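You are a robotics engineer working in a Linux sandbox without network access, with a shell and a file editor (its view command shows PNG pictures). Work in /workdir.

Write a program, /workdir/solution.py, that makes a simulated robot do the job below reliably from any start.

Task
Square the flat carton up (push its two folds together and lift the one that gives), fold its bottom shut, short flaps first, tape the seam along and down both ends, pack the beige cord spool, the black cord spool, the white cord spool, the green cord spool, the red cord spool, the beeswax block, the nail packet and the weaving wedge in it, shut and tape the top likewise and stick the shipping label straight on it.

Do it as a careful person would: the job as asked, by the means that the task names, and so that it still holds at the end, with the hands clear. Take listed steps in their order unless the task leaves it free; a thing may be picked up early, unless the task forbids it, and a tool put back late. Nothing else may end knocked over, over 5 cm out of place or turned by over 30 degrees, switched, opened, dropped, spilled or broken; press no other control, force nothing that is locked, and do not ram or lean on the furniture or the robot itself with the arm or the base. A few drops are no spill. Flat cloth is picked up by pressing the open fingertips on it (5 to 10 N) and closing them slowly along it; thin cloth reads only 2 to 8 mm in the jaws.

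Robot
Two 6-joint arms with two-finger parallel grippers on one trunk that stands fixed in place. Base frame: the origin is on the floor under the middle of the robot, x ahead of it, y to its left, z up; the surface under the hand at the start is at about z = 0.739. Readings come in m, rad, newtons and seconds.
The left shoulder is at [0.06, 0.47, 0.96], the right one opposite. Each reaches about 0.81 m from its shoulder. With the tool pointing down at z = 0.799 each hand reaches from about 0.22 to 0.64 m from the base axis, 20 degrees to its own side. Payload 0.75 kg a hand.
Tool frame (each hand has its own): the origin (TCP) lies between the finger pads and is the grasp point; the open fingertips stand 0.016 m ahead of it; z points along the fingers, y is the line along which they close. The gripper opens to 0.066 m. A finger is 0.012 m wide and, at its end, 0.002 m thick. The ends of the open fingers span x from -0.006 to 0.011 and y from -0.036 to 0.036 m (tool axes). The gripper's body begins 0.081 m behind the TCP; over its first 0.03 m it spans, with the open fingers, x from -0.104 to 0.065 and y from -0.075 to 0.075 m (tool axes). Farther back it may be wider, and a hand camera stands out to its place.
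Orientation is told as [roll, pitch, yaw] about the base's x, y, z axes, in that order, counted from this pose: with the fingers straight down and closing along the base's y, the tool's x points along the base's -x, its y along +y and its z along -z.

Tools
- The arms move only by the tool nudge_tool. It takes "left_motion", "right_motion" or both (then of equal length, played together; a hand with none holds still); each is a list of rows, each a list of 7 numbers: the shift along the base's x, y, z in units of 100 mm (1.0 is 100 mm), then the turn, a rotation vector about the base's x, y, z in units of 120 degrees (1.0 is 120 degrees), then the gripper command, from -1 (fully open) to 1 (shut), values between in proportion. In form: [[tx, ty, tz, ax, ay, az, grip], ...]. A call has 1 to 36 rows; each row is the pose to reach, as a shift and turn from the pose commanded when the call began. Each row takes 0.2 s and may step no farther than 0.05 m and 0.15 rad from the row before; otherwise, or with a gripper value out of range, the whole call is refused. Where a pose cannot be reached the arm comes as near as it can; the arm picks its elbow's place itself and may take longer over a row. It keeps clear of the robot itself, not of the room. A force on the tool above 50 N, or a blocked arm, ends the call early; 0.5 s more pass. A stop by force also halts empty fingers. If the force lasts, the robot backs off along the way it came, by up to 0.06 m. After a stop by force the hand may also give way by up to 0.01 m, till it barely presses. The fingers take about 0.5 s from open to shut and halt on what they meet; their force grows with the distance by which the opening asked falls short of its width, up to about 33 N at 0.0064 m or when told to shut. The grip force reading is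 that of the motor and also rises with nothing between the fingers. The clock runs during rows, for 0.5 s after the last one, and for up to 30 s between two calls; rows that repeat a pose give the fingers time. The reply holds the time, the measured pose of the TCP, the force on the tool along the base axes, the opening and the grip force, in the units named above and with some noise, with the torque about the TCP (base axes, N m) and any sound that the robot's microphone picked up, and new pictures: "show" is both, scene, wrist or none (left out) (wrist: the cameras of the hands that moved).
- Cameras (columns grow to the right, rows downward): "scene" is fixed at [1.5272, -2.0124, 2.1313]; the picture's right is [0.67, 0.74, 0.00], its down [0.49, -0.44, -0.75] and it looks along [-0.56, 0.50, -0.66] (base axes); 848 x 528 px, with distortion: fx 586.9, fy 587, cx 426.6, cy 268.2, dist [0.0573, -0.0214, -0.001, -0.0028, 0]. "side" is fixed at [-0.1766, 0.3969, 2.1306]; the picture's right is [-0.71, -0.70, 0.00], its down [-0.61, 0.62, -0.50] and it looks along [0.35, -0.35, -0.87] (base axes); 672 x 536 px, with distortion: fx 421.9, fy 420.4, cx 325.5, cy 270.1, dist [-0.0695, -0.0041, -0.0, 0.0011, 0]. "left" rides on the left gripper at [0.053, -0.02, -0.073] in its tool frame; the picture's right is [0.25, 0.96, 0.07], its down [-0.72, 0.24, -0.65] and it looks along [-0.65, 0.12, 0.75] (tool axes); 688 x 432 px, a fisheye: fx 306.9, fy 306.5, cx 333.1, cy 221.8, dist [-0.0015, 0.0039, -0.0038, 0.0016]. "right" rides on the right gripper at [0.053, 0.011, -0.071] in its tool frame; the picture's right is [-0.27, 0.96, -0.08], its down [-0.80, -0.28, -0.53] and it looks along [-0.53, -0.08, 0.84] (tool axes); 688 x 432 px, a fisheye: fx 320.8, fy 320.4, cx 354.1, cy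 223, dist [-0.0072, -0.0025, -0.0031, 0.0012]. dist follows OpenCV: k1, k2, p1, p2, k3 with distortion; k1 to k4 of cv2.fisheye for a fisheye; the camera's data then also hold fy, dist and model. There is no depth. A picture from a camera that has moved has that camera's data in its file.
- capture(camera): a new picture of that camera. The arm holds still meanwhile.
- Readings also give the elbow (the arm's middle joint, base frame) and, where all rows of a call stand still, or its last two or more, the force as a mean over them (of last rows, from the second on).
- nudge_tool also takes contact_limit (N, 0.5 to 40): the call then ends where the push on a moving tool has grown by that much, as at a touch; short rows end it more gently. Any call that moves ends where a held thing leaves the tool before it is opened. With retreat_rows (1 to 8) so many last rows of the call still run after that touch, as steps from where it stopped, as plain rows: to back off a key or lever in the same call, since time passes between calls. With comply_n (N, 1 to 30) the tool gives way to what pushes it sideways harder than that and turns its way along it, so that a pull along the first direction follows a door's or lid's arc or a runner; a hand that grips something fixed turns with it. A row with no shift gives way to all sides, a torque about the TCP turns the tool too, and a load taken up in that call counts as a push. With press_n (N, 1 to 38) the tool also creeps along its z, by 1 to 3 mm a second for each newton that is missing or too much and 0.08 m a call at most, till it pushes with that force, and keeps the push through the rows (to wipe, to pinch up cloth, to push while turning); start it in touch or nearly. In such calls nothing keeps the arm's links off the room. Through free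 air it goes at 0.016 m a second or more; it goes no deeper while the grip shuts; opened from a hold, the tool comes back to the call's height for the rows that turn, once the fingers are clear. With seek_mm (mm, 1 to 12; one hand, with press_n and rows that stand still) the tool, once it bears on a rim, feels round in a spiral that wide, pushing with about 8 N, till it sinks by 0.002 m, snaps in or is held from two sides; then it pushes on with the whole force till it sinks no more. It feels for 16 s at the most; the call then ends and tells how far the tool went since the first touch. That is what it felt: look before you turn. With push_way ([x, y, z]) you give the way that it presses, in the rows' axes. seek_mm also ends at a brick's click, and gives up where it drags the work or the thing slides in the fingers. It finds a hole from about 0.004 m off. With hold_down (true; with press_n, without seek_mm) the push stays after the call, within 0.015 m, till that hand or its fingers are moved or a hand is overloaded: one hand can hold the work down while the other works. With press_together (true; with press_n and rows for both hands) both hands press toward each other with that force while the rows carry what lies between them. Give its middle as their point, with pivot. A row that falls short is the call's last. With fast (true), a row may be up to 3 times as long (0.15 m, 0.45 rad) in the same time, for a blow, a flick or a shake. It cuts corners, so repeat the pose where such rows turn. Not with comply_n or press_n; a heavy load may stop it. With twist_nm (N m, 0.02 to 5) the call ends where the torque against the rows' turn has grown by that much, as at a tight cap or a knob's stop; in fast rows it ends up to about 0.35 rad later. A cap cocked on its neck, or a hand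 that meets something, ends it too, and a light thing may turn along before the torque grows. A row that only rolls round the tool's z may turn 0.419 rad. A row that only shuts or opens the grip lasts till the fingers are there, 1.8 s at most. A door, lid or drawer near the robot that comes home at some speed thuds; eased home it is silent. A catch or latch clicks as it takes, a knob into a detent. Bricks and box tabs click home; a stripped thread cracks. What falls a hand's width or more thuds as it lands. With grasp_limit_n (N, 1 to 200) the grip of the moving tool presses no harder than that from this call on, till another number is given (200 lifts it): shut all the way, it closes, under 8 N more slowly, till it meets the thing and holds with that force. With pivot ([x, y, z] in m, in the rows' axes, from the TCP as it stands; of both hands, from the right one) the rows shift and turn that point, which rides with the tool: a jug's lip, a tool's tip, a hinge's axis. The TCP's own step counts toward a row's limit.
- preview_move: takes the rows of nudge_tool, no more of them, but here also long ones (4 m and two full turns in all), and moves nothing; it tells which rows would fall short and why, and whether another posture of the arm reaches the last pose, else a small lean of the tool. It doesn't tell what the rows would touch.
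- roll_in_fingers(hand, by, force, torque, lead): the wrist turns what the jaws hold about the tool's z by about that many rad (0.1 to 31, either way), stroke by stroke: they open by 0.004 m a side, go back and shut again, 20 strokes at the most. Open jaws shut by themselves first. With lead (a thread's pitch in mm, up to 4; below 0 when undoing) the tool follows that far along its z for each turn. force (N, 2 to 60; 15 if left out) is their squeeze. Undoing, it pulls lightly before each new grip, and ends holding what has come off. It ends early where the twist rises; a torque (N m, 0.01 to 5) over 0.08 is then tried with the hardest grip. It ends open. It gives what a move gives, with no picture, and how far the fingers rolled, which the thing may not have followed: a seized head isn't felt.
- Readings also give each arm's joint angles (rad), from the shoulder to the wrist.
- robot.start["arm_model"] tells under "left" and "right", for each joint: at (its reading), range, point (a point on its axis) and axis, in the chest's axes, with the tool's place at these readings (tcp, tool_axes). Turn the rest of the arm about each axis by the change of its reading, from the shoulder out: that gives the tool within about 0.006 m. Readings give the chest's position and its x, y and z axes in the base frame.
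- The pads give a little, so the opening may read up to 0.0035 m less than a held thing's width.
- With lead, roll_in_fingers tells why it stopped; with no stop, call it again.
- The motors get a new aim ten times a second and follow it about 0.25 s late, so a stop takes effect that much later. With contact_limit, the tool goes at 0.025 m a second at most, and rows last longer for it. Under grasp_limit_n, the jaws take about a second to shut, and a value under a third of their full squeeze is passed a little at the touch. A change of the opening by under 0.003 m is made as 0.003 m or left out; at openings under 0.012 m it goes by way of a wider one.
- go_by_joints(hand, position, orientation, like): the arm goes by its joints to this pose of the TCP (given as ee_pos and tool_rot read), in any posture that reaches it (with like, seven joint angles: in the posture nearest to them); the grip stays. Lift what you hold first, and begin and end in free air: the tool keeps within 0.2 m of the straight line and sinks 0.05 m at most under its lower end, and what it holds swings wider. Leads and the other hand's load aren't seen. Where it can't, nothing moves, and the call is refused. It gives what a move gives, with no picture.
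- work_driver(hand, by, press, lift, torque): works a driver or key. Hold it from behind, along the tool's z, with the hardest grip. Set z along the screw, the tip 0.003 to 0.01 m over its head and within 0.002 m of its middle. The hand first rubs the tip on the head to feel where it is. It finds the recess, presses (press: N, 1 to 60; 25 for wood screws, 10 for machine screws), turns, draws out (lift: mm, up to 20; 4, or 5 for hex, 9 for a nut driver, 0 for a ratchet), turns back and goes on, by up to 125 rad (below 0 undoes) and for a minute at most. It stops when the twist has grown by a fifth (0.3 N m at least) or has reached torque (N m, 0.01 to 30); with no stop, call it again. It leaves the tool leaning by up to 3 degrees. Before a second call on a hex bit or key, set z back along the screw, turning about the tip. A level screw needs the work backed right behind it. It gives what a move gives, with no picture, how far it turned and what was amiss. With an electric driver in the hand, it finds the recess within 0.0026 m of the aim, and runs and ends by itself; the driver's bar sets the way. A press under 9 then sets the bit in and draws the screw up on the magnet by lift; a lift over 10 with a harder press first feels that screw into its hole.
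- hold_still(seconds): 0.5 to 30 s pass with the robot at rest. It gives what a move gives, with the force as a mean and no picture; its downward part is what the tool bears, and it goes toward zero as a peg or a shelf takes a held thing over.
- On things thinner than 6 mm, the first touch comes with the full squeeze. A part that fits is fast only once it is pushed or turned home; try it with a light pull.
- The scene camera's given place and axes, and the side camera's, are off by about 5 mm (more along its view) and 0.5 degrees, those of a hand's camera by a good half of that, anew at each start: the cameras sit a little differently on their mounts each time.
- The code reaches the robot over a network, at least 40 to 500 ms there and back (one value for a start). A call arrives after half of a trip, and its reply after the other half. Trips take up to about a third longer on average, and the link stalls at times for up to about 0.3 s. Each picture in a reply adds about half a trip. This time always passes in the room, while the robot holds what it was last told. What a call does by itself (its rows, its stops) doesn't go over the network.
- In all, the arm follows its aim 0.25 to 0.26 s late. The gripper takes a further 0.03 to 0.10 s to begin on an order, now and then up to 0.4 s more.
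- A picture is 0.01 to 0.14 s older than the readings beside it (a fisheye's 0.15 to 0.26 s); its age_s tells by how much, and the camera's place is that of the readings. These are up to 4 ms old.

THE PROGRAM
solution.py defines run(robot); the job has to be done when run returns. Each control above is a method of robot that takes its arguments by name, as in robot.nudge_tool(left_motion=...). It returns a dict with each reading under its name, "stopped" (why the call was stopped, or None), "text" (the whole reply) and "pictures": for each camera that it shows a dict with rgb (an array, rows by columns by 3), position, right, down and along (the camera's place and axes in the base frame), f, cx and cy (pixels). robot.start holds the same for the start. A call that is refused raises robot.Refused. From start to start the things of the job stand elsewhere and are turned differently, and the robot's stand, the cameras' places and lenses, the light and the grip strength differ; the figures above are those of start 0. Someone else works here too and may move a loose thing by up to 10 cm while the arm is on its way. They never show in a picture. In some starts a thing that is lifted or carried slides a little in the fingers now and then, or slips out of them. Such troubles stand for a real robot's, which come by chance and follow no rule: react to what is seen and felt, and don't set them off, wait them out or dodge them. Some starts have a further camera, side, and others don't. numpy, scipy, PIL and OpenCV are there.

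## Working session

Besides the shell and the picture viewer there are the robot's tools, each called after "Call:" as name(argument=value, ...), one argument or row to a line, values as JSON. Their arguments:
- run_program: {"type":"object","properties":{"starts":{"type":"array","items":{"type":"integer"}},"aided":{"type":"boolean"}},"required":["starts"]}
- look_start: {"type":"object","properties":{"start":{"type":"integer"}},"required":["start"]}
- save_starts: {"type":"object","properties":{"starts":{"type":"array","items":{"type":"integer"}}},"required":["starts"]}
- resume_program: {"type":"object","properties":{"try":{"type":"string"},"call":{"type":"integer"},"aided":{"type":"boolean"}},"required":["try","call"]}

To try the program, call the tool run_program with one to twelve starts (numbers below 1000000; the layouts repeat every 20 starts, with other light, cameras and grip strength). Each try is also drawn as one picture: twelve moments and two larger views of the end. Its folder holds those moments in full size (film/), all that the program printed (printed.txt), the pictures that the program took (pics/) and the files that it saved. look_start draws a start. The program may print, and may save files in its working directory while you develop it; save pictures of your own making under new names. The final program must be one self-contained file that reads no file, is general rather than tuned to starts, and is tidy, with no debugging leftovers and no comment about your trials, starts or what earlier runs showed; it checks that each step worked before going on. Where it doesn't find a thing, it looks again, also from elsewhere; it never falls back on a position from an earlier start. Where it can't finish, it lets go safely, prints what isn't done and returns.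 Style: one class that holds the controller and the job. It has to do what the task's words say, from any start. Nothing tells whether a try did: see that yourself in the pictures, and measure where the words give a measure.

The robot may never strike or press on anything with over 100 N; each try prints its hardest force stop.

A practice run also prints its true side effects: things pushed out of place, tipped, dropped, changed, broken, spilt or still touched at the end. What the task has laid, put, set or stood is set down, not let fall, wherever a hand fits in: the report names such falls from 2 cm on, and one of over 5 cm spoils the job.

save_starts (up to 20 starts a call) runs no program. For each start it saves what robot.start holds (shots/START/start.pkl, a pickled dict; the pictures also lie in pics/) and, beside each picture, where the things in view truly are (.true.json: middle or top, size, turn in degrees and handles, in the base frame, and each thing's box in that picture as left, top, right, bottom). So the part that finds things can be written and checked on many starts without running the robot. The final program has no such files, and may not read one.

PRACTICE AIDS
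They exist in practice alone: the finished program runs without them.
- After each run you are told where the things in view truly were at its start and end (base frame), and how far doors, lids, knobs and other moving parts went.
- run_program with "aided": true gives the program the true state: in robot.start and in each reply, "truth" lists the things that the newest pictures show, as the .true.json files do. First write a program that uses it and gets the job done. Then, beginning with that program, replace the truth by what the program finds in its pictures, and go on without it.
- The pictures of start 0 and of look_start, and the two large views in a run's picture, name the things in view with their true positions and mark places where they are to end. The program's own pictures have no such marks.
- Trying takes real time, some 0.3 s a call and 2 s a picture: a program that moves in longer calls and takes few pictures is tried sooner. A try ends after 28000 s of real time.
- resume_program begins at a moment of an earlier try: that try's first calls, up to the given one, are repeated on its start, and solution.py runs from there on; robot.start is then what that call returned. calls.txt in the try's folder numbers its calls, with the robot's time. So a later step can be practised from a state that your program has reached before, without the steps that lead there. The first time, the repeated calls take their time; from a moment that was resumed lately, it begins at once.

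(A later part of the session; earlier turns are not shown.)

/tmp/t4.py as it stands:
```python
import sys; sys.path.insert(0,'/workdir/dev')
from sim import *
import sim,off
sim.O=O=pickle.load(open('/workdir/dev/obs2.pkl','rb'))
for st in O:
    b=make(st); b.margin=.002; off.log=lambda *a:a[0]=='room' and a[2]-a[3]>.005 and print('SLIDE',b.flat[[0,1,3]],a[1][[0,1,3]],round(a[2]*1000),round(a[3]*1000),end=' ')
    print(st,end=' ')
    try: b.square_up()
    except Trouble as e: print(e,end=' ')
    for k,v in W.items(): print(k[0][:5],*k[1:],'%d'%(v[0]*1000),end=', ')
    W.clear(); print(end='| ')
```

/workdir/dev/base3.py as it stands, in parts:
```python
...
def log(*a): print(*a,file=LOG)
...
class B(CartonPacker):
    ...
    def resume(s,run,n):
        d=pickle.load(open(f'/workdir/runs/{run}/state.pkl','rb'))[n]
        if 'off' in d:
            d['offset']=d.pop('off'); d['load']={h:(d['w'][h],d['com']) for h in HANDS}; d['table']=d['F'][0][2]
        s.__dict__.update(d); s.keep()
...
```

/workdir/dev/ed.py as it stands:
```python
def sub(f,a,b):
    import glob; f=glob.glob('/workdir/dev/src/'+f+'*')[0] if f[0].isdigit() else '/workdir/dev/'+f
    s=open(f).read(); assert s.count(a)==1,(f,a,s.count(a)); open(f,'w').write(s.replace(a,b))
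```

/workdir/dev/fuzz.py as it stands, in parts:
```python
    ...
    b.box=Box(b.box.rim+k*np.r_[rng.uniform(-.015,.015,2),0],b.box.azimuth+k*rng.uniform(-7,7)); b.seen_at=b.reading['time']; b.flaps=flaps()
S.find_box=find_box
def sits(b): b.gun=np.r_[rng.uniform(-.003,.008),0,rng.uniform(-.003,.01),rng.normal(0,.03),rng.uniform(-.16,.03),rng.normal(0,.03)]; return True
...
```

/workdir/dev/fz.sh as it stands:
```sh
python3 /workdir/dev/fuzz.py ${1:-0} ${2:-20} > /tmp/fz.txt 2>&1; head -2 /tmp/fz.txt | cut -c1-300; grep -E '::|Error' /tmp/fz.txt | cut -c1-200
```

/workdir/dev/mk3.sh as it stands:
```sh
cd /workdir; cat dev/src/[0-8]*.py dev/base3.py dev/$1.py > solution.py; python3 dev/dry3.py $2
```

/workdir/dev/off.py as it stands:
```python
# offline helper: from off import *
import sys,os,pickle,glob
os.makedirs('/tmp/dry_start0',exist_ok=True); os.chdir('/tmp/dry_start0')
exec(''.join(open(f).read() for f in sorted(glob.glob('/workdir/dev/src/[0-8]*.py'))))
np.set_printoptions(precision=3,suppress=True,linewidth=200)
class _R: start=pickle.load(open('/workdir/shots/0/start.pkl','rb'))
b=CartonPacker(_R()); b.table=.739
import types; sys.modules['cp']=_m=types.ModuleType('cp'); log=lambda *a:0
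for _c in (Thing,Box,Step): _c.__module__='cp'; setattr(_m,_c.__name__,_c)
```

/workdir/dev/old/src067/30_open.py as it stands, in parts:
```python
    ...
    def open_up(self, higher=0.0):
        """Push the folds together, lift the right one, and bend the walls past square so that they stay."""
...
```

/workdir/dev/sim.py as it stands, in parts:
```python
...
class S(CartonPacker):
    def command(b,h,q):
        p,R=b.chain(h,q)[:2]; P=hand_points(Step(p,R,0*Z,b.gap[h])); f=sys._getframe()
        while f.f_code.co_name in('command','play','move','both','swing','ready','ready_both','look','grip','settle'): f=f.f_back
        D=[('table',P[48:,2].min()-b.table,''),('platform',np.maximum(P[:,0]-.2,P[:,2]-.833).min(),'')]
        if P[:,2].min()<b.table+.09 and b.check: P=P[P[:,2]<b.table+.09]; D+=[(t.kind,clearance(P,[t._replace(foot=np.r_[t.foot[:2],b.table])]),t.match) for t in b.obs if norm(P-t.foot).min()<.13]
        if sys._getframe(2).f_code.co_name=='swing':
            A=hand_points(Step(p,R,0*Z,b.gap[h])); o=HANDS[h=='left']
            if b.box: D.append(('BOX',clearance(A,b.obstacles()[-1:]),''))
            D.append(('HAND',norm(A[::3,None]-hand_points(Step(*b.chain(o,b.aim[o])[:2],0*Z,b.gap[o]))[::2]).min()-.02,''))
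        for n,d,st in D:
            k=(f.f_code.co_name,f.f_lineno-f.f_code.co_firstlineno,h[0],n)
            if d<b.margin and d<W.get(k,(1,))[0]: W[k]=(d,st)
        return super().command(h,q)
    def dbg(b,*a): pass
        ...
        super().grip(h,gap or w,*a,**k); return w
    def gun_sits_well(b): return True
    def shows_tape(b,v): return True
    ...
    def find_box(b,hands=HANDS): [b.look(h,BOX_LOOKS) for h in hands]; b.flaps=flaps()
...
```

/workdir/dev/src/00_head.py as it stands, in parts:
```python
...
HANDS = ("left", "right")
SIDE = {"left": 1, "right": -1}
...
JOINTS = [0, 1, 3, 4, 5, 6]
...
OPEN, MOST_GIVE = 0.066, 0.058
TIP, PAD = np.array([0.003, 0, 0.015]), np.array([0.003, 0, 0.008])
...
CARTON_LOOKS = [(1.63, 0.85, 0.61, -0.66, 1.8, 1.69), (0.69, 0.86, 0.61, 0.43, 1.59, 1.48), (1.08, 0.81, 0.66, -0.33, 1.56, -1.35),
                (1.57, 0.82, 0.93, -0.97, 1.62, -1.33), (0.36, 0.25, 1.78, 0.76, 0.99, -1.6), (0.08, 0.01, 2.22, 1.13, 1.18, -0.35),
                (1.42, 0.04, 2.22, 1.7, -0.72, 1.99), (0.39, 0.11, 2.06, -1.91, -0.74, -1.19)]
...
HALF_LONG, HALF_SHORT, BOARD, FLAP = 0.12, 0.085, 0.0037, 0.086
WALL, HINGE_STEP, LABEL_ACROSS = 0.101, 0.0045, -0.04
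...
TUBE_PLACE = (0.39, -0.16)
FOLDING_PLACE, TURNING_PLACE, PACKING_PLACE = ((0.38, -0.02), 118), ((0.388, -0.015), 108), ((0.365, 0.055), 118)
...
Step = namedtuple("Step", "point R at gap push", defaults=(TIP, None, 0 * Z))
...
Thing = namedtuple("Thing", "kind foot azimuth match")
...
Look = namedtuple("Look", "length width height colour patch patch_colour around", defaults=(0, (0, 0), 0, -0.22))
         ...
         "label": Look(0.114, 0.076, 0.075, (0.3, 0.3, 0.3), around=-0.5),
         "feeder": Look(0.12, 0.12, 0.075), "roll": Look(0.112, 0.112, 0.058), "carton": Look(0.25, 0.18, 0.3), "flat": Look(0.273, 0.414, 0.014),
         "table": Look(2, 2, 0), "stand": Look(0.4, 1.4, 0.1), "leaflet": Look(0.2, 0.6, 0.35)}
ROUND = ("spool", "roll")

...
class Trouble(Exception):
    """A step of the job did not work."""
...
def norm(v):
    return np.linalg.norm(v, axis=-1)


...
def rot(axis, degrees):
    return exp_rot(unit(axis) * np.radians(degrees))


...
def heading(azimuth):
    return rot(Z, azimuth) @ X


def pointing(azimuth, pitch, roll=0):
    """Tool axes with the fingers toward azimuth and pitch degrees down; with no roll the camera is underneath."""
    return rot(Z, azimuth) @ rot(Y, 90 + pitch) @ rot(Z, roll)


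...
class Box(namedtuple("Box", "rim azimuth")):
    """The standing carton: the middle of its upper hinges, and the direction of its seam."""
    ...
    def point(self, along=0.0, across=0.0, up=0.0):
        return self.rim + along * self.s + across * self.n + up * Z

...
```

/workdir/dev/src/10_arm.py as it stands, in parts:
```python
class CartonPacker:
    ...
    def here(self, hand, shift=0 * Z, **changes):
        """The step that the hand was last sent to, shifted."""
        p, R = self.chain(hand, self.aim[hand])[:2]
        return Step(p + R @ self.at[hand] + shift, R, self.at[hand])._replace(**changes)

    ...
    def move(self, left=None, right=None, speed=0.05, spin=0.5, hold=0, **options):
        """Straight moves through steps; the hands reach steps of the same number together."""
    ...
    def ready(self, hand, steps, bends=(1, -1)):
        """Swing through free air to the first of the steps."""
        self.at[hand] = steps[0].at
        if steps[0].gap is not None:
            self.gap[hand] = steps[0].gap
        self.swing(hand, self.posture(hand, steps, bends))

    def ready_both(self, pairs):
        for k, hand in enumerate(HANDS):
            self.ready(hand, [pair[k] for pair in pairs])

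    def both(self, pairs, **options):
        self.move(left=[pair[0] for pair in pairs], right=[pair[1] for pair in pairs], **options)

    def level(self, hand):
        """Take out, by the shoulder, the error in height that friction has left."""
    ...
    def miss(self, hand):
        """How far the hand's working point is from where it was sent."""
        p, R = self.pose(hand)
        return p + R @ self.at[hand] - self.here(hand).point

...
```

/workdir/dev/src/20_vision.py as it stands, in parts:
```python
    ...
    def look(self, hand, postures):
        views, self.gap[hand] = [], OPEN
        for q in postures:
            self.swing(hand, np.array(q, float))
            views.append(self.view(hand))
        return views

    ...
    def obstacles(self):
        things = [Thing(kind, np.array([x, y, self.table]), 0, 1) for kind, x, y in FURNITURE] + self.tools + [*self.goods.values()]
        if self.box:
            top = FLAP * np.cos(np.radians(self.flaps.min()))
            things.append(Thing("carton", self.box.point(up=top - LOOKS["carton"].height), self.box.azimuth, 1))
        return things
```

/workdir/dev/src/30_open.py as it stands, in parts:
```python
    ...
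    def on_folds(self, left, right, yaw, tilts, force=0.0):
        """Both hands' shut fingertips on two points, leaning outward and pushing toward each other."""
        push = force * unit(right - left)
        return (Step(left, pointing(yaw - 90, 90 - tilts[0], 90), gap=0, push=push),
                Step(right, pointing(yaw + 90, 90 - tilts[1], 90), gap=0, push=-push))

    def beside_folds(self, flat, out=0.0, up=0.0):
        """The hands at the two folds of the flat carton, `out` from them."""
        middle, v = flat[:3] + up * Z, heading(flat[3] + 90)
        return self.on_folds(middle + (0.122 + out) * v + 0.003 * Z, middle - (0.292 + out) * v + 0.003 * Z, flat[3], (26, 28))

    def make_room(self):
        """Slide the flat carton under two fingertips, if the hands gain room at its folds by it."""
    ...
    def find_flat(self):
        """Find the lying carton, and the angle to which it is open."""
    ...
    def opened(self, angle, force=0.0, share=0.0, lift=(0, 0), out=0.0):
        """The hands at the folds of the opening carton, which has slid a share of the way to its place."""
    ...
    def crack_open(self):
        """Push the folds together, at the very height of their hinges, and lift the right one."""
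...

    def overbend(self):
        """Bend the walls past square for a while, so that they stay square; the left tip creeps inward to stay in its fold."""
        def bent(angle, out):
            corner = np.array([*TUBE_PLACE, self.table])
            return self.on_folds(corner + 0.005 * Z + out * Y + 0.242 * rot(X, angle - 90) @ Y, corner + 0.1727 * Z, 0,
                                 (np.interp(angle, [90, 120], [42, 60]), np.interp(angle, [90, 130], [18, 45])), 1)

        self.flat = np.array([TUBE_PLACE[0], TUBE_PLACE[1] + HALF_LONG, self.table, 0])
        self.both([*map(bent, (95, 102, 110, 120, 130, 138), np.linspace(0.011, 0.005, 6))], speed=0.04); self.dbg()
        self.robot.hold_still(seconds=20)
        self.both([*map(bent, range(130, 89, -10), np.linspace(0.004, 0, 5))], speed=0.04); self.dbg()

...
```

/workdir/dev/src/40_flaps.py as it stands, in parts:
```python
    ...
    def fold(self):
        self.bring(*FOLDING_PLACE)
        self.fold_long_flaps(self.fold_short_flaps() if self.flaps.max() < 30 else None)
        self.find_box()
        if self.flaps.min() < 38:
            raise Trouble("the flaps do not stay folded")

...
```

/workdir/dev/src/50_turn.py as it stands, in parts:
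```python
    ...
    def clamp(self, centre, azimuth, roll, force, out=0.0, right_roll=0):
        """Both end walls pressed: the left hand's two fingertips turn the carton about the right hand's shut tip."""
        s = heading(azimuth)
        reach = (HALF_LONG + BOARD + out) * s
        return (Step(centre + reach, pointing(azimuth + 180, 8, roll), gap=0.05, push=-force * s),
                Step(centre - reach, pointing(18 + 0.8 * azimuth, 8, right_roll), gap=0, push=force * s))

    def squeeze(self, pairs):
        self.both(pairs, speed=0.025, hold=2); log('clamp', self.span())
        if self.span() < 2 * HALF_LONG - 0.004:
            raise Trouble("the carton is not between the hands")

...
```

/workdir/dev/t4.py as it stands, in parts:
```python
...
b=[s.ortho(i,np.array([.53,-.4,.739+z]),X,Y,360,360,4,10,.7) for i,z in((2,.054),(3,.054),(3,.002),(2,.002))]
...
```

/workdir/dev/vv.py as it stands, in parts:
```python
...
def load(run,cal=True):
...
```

```bash
cd /workdir && grep -E "TEXT" runs/080_start31/log.txt | cut -c1-330 | head -3; cat > /tmp/t8.py <<'E'
import sys; sys.path.insert(0,'/workdir/dev')
from off import *
for run in sorted(glob.glob('/workdir/runs/080*')+glob.glob('/workdir/runs/079*')+glob.glob('/workdir/runs/069*')):
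    S=pickle.load(open(run+'/state.pkl','rb')); K=sorted(S)
    n=[k for k in K[1:] if S[k]['reading']['time']-S[k-1]['reading']['time']>19.5 and k>90][0]+1
    for k in (n,n+1):
        s=S[k]; r=s['reading']; q=np.array(r['right_joint angles'])[JOINTS]+s['offset']['right']; T=s['T']; i=T.get('inside',{})
        print(run[-2:] if k==n else '>',np.round(r['right_wrist_force']).astype(int).tolist(),q.round(1).tolist() if k>n else '',(np.array(i.get('top',[0]*3))*1000).astype(int)[:2].tolist(),[round(T[w]['now']) for w in('left wall','right wall') if w in T][:1],end=' ')
    print()
E
python3 /tmp/t8.py; sh dev/fm.sh 31 2>/dev/null; cat dev/fm.sh; ls runs/080_start31/film
```

```text
   TEXT #105: stopped in row 22 (right hand): the force on the tool passed its limit at 50 N (the readings are from after the stop); the commanded pose is now the measured one
   TEXT #130: stopped in row 16 (left hand): the force on the tool passed its limit at 60 N (the readings are from after the stop); the commanded pose is now the measured one
   TEXT #156: stopped in row 33 (right hand): the force on the tool passed its limit at 50 N (the readings are from after the stop); the commanded pose is now the measured one
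20 [-1, -1, 9]  [350, -38] [91] > [4, 1, -5] [0.3, 0.6, 2.2, 1.8, 1.3, -1.2] [351, -39] [89] 
21 [-4, -4, 2]  [335, -37] [92] > [3, 0, -6] [0.3, 0.6, 2.2, 1.8, 1.3, -1.2] [338, -53] [98] 
23 [-4, -5, 5]  [349, -43] [92] > [3, 0, -5] [0.3, 0.6, 2.2, 1.8, 1.3, -1.2] [351, -69] [102] 
24 [-4, -2, -1]  [339, -81] [38] > [4, 1, -5] [0.3, 0.6, 2.2, 1.8, 1.3, -1.2] [339, -80] [15] 
26 [-3, -3, 1]  [343, -45] [91] > [5, 2, -5] [0.3, 0.6, 2.2, 1.8, 1.3, -1.2] [346, -62] [98] 
28 [-4, -3, 2]  [345, -40] [92] > [3, 1, -5] [0.3, 0.6, 2.2, 1.8, 1.3, -1.2] [347, -52] [94] 
29 [-4, -3, 2]  [343, -41] [92] > [3, 1, -4] [0.3, 0.6, 2.2, 1.8, 1.3, -1.2] [346, -68] [100] 
30 [-5, -4, 3]  [338, -42] [93] > [3, 0, -6] [0.3, 0.6, 2.2, 1.8, 1.3, -1.2] [339, -58] [97] 
31 [-5, -3, 4]  [349, -33] [90] > [-1, -2, -1] [0.3, 0.2, 2.0, 1.2, 0.9, -0.4] [359, -28] [74] 
32 [-5, -3, 0]  [344, -42] [91] > [4, 2, -6] [0.3, 0.6, 2.2, 1.8, 1.3, -1.2] [345, -56] [94] 
33 [-5, -3, 6]  [345, -38] [92] > [4, 2, -5] [0.3, 0.6, 2.2, 1.8, 1.3, -1.2] [346, -69] [101] 
34 [-5, -4, 2]  [351, -39] [91] > [4, 0, -4] [0.3, 0.6, 2.2, 1.8, 1.3, -1.2] [352, -67] [99] 
# zoomed film of last run: fm.sh [start]
cd /workdir; n=$(ls -d runs/*|sort|tail -1|cut -d_ -f1); python3 - $(ls -d ${n}_start${1:-*}|head -1) <<'P'
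import sys,glob,cv2,numpy as np,pickle
d=sys.argv[1]; st=int(d.split('start')[1]); p=pickle.load(open(f'shots/{st%20}/start.pkl','rb'))['pictures']['scene']
try: p=pickle.load(open(d+'/scene.pkl','rb'))
except Exception: pass
e=np.array([.4,0,.88])-p['position']; z=e@p['along']; x,y=p['cx']+p['f']*(e@p['right'])/z,p['cy']+p['f']*(e@p['down'])/z; w=p['f']*.42/z; I=[]
for f in sorted(glob.glob(d+'/film/[01]*.png'))[:12]:
    im=cv2.imread(f); k=im.shape[1]/p['rgb'].shape[1]; im=cv2.resize(im[max(0,int(k*(y-w*.75))):int(k*(y+w*.75)),max(0,int(k*(x-w))):int(k*(x+w))],(320,240),interpolation=cv2.INTER_CUBIC); cv2.putText(im,f.split('_')[-1][:-4],(3,13),0,.45,(0,255,255),1); I.append(im)
while len(I)%4: I.append(I[0]*0)
cv2.imwrite('/tmp/m.png',np.vstack([np.hstack(I[i:i+4]) for i in range(0,len(I),4)]))
P
00_0s.png
01_30s.png
02_50s.png
03_74s.png
04_105s.png
05_126s.png
06_172s.png
07_207s.png
08_272s.png
09_349s.png
10_435s.png
11_546s.png
```

```bash
cd /workdir && sed -i 's/ls -d ${n}_start/ls -d ${n}_start/' dev/fm.sh && cat > dev/f20.py <<'E'

def exp(b):
    if b.dry: return
    b.resume('080_start31',104)
    corner = np.array([*TUBE_PLACE, b.table])
    def at_fold(tilt, gap, out=0.0, up=0.0):
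        return Step(corner + [0.4 * min(up, 0), -out, 0.1727 + up], pointing(90, 90 - tilt, 90), TIP + gap / 2 * Y, gap)
    def j(t): log(t,(b.miss('right')*1000).round(),np.round(b.reading['right_wrist_force']),np.round(b.reading['left_wrist_force']),b.T['flat carton']['tilt'],b.T['inside']['top'],b.T['left wall']['now'])
    j(0)
    b.move(right=[at_fold(15, gap) for gap in np.linspace(0, OPEN, 5)],speed=.04); j(15)
    for a in [(t,OPEN) for t in(30,45,60)]+[(75, OPEN, 0, 0.004),(85, OPEN, .006, 0.004), (96, OPEN, 0.012, 0.004), (90, OPEN, 0.01, -0.015),(81, 0, 0.01, -0.05)]:
        b.move(right=at_fold(*a),speed=.04); j(a[0])
    b.move(right=at_fold(81,0,.04,-.05)); j('off')
    b.robot.hold_still(seconds=5); j('w')
E
sh dev/mk3.sh f20 11; grep -E "^105:" runs/080_start31/calls.txt | cut -c1-100
```

```text
dry END 0
```

Call:
resume_program(
  try="080_start31",
  call=104,
  aided=true,
)

```text
start 31: the program ran to its end; ended at 257 s after 4 calls; force stops 1, the hardest at 50 N; side effects: mo carton back is still touched; mo carton left is still touched; picture: runs/083_start31/film.png
truly, at the start (base frame, m): flat carton middle [0.445, 0.098, 0.739], turned -89.0 degrees; beige cord spool middle [0.322, 0.342, 0.757], turned -84.0 degrees; flat carton inside top [0.401, 0.097, 0.825], turned -89.0 degrees; black cord spool middle [0.421, 0.413, 0.757], turned -47.0 degrees; white cord spool middle [0.498, 0.418, 0.757], turned -9.0 degrees; green cord spool middle [0.325, 0.413, 0.757], turned 54.0 degrees; red cord spool middle [0.406, 0.348, 0.757], turned 126.0 degrees; beeswax block middle [0.502, 0.314, 0.749], turned -100.0 degrees; nail packet middle [0.628, 0.395, 0.752], turned -69.0 degrees; weaving wedge middle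 [0.604, 0.262, 0.747], turned -107.0 degrees; shipping label middle [0.603, -0.284, 0.812], turned -89.0 degrees; flat carton back bottom flap middle [0.355, -0.074, 0.748], turned to 0.0 degrees (shut 90.0, open 0.0); flat carton front bottom flap middle [0.351, 0.096, 0.739], turned to 0.0 degrees (shut 90.0, open 0.0); flat carton left bottom flap middle [0.355, 0.131, 0.746], turned to 0.0 degrees (shut 90.0, open 0.0); flat carton back wall middle [0.449, -0.072, 0.748], turned to 178.0 degrees (shut 90.0, open 0.0); flat carton left wall middle [0.444, 0.133, 0.746], turned to 2.0 degrees (shut 90.0, open 0.0)
truly, at the end (base frame, m): flat carton middle [0.403, -0.027, 0.739], turned -88.0 degrees; beige cord spool middle [0.322, 0.342, 0.757], turned -84.0 degrees; flat carton inside top [0.359, -0.028, 0.825], turned -88.0 degrees; black cord spool middle [0.421, 0.413, 0.757], turned -47.0 degrees; white cord spool middle [0.498, 0.418, 0.757], turned -9.0 degrees; green cord spool middle [0.325, 0.413, 0.757], turned 54.0 degrees; red cord spool middle [0.406, 0.348, 0.757], turned 126.0 degrees; beeswax block middle [0.502, 0.314, 0.749], turned -100.0 degrees; nail packet middle [0.628, 0.395, 0.752], turned -69.0 degrees; weaving wedge middle [0.604, 0.262, 0.747], turned -107.0 degrees; shipping label middle [0.603, -0.284, 0.812], turned -89.0 degrees; flat carton left wall middle [0.399, 0.074, 0.823], turned to 75.3 degrees (shut 90.0, open 0.0); flat carton left top flap middle [0.489, 0.077, 0.823], turned to 0.0 degrees (shut 90.0, open 0.0); flat carton left bottom flap middle [0.309, 0.07, 0.823], turned to 0.0 degrees (shut 90.0, open 0.0); flat carton back wall middle [0.405, -0.069, 0.907], turned to 104.7 degrees (shut 90.0, open 0.0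); flat carton right wall middle [0.409, -0.17, 0.822], turned to 75.3 degrees (shut 90.0, open 0.0)
truly, parts that move: flat carton back bottom flap turns from 90 (shut) to 0 (open) degrees: 0 at the start, 0 to 0 on the way, 0 at the end; flat carton front bottom flap turns from 90 (shut) to 0 (open) degrees: 0 at the start, 0 to 0 on the way, 0 at the end; flat carton left bottom flap turns from 90 (shut) to 0 (open) degrees: 0 at the start, 0 to 0 on the way, 0 at the end; flat carton back wall turns from 90 (shut) to 0 (open) degrees: 178 at the start, 45 to 178 on the way, 104.7 at the end; flat carton left wall turns from 90 (shut) to 0 (open) degrees: 2 at the start, 2 to 135 on the way, 75.3 at the end; flat carton back top flap turns from 90 (shut) to 0 (open) degrees: 0 at the start, 0 to 0 on the way, 0 at the end; flat carton front top flap turns from 90 (shut) to 0 (open) degrees: 0 at the start, 0 to 0 on the way, 0 at the end; flat carton left top flap turns from 90 (shut) to 0 (open) degrees: 0 at the start, 0 to 0 on the way, 0 at the end
```

```bash
cd /workdir && cat runs/083*/log.txt | tr -s ' ' | sed 's/\. / /g; s/\.\]/]/g; s/\[ /[/g' | cut -c1-130
```

```text
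0 [-1 3 3] [-5 -3 4] [-4 4 2] 0 [0.349, -0.033, 0.826] 90.5
15 [2 -1 7] [3 1 5] [-4 5 3] 0 [0.35, -0.033, 0.825] 66.6
30 [10 -6 23] [-3 -9 23] [-4 6 4] 0 [0.355, -0.031, 0.825] 66.5
45 [17 -3 42] [-12 -14 42] [-3 9 2] 0 [0.358, -0.029, 0.825] 71.4
 TEXT #108: stopped in row 4 (right hand): the force on the tool passed its limit at 50 N (the readings are from after the stop); 
FAIL #108 [('exp', 1431), ('move', 421), ('play', 405)] Trouble('stopped in row 4 (right hand): the force on the tool passed its l
```

```bash
cd /workdir
python3 - <<'E'
import sys; sys.path.insert(0,'/workdir/dev')
from ed import sub
s=open('/workdir/dev/src/30_open.py').read()
a=s.index('    def overbend')
s=s[:a]+'''    def open_up(self):
        """Raise the walls between the fingertips, while the carton slides to its place."""
        for _ in range(2):
            if self.opening < 25:
                self.make_room()
        angle = self.opening
        down = [self.opened(angle, lift=(up, up), out=1.8) for up in (0.1, 0.02)]
        for k, hand in enumerate(HANDS):
            self.ready(hand, [pair[k] for pair in down], [-SIDE[hand]])
        self.both(down, speed=0.12)
        if angle < 5:
            lift = self.crack_open()
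        else:
            self.move(left=[self.beside_folds(self.flat, 0.012, up)[0]._replace(push=-3 * Z) for up in (0.012, -0.003)], speed=0.02, hold=1)
            lift = np.array([self.miss("left")[2], 0])
            self.both([self.opened(angle, lift=lift + up, out=1.8) for up in (0.012, 0)])
            self.level("left")
            self.both([self.opened(x, 280 / (x + 10), lift=lift) for x in (angle, max(angle, 30))], speed=0.02)
        angles = np.linspace(max(angle, 30), 85, 7)[1:]
        self.both([self.opened(x, 140 / x, share, lift) for x, share in zip(angles, (0.3, 0.6, 0.85, 1, 1, 1))], speed=0.04); self.dbg()

    def overbend(self):
        """Bend the walls past square for a while, so that they stay square; the left tip creeps inward to stay in its fold."""
        def bent(angle, out):
            corner = np.array([*TUBE_PLACE, self.table])
            return self.on_folds(corner + 0.005 * Z + out * Y + 0.242 * rot(X, angle - 90) @ Y, corner + 0.1727 * Z, 0,
                                 (np.interp(angle, [90, 120], [42, 60]), np.interp(angle, [90, 130], [18, 45])), 1)

        self.flat, self.opening = np.array([TUBE_PLACE[0], TUBE_PLACE[1] + HALF_LONG, self.table, 0]), 90
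        self.both([*map(bent, (95, 102, 110, 120, 130, 138), np.linspace(0.011, 0.005, 6))], speed=0.04); self.dbg()
        if norm(self.miss("left")) > 0.028:
            self.move(left=self.here("left", self.miss("left") + 0.03 * Y))
            raise Trouble("the left fingertip lost the carton's fold")
        self.robot.hold_still(seconds=20)
        self.both([*map(bent, range(130, 89, -10), np.linspace(0.004, 0, 5))], speed=0.04); self.dbg()
        self.move(left=[self.here("left", shift) for shift in ([0, 0.02, 0.003], [0, 0.06, 0.12])],
                  right=[self.here("right", shift) for shift in ([0, 0, 0.012], [0, -0.05, 0.04])], speed=0.08); self.dbg()

    def square_up(self):
        if self.box:
            with suppress(Trouble):
                return self.find_box()
        if self.failures:
            self.find_flat()
            self.box = None
        if self.opening < 70:
            self.open_up()
            self.overbend()
            self.find_flat()
        if self.opening < 70:
            raise Trouble("the carton does not stay square")
        self.stand_up()
        self.find_box()

    def span(self):
        left, right = (self.here(h).point + self.miss(h) for h in HANDS)
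        return norm(left - right)

    def stand_up(self):
        """Clamp the lying tube by its end walls and stand it bottom up."""
        def held(centre, roll, share, force=7.0, out=0.0):
            yaw = self.flat[3] + share * (box.azimuth - 90 - self.flat[3])
            return self.clamp(centre + rot(Z, yaw) @ rot(Y, roll) @ [-0.02, 0, 0.035], 90 + yaw, 90 - roll, force, out, 90)

        box = Box(np.array([*FOLDING_PLACE[0], self.table + WALL + FLAP]), FOLDING_PLACE[1])
        middle, goal = self.flat[:3] + 0.088 * Z, box.point(up=-WALL / 2 - 0.001)
        before = [held(middle + up * Z, 0, 0, 0, out) for up, out in ((0.04, 0.08), (0, 0.04))]
        press = [held(middle, 0, 0, force) for force in (0, 7)]
        turn = [held(middle + 0.032 * Z, 5, 0), held(middle + 0.082 * Z, 30, 0.2), held(goal + 0.045 * Z, 60, 0.7),
                held(goal + 0.015 * Z, 90, 1), held(goal, 90, 1)]
        after = [held(goal + up * Z, 90, 1, 0, out) for up, out in ((0, 0), (0, 0.03), (0.15, 0.06))]
        self.ready_both(before + press + turn + after)
        self.both(before[1:], speed=0.08)
        self.squeeze(press); self.dbg()
        self.both(turn, spin=0.35); self.dbg()
        self.box, self.flaps = box, np.zeros(2)
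        self.both(after, speed=0.08); self.dbg()
'''
open('/workdir/dev/src/30_open.py','w').write(s)
sub('20','''self.box.azimuth, 1))
        return things''','''self.box.azimuth, 1))
        elif self.opening > 25:
            things.append(Thing("tube", self.flat[:3] - HALF_SHORT * heading(self.opening)[0] * heading(self.flat[3] + 90), self.flat[3], 1))
        return things''')
sub('00','''"roll": Look(0.112, 0.112, 0.058), "carton": Look(0.25, 0.18, 0.3), "flat": Look(0.273, 0.414, 0.014),
''','''"roll": Look(0.112, 0.112, 0.058),
         "flat": Look(0.273, 0.414, 0.014), "tube": Look(0.273, 0.29, 0.18), "carton": Look(0.25, 0.18, 0.3),
''')
sub('sim.py',"if b.box: D.append","if b.box or b.opening>25: D.append")
sub('sim.py',"    def gun_sits_well","    def find_flat(b): [b.look(h,CARTON_LOOKS[5:6]) for h in HANDS]; b.flat=b.flat+b.jit*np.random.uniform(-1,1,4)*[.015,.03,0,5]*(b.opening>25)\n    jit=0\n    def gun_sits_well")
sub('fuzz.py',"S.find_box=find_box","S.find_box=find_box; S.jit=1")
E
python3 /tmp/t4.py | sed -E 's/[0-9]+ \| //g' | cut -c1-900; sh dev/fz.sh 0 40
```

```text
6 SLIDE [ 0.43  0.1  -8.  ] [ 0.37   0.085 -0.   ] 5 -7 crack 2 l spool 1, | 10 crack 2 l spool 1, | 18 crack 2 l spool 1, | 26 SLIDE [ 0.43  0.1  -8.  ] [ 0.37   0.085 -0.   ] 5 -30 crack 2 l spool 1, | 
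3 [-1.  -0.7  1.2] 
1 tape the top gun_steps 992 the tape gun's place is out of r :: raise Trouble("the tape gun's place is out of reach")
1 tape the top gun_steps 992 the tape gun's place is out of r :: raise Trouble("the tape gun's place is out of reach")
```

```bash
cd /workdir; wc -l dev/src/*.py; ls dev
```

```text
  249 dev/src/00_head.py
  237 dev/src/10_arm.py
  189 dev/src/20_vision.py
  157 dev/src/30_open.py
   78 dev/src/40_flaps.py
   59 dev/src/50_turn.py
  177 dev/src/60_tape.py
   83 dev/src/70_pack.py
   66 dev/src/75_label.py
   45 dev/src/80_job.py
 1340 total
base0.py
base1.py
base2.py
base3.py
cal1.pkl
cal1.py
cal2.py
cal3.py
calib.pkl
calib2.pkl
calib3.pkl
cam0.py
design.py
design2.py
design3.py
dry.py
dry3.py
e1.py
e10.py
e11.py
e12.py
e13.py
e14.py
e15.py
e16.py
e17.py
e18.py
e19.py
e2.py
e20.py
e21.py
e22.py
e23.py
e3.py
e4.py
e5.py
e6.py
e7.py
e8.py
e9.py
ed.py
f1.py
f10.py
f11.py
f12.py
f13.py
f14.py
f15.py
f16.py
f17.py
f18.py
f19.py
f2.py
f20.py
f3.py
f4.py
f5.py
f6.py
f7.py
f8.py
f9.py
final.py
fm.sh
fr.py
fuzz.py
fz.sh
g0.py
g1.py
g2.py
gd.pkl
gd.py
ge.py
gf.py
gg.py
gpi.pkl
gunpics.py
hull.py
k.py
kin0.py
l.sh
layouts.py
lg.sh
marg.py
mark_air.pkl
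mark_down.pkl
mark_flap0.pkl
mark_gun.pkl
mark_held.pkl
mark_short0.pkl
mark_shut0.pkl
mark_sq90.pkl
mark_stand.pkl
mark_stand0.pkl
mark_stand11.pkl
mark_stand3.pkl
mark_tape1.pkl
mark_up0.pkl
mark_up11.pkl
mk.sh
mk3.sh
mkobs.py
mont.py
obs.pkl
obs2.pkl
off.py
old
pm.py
rl.sh
s.sh
sc.sh
sim.py
simall.py
slots.py
src
ss.py
st.py
t1.py
t2.py
t3.py
t4.py
tc.py
tf.py
tl.py
tops.py
tr.py
unwrap.py
v.py
vv.py
```

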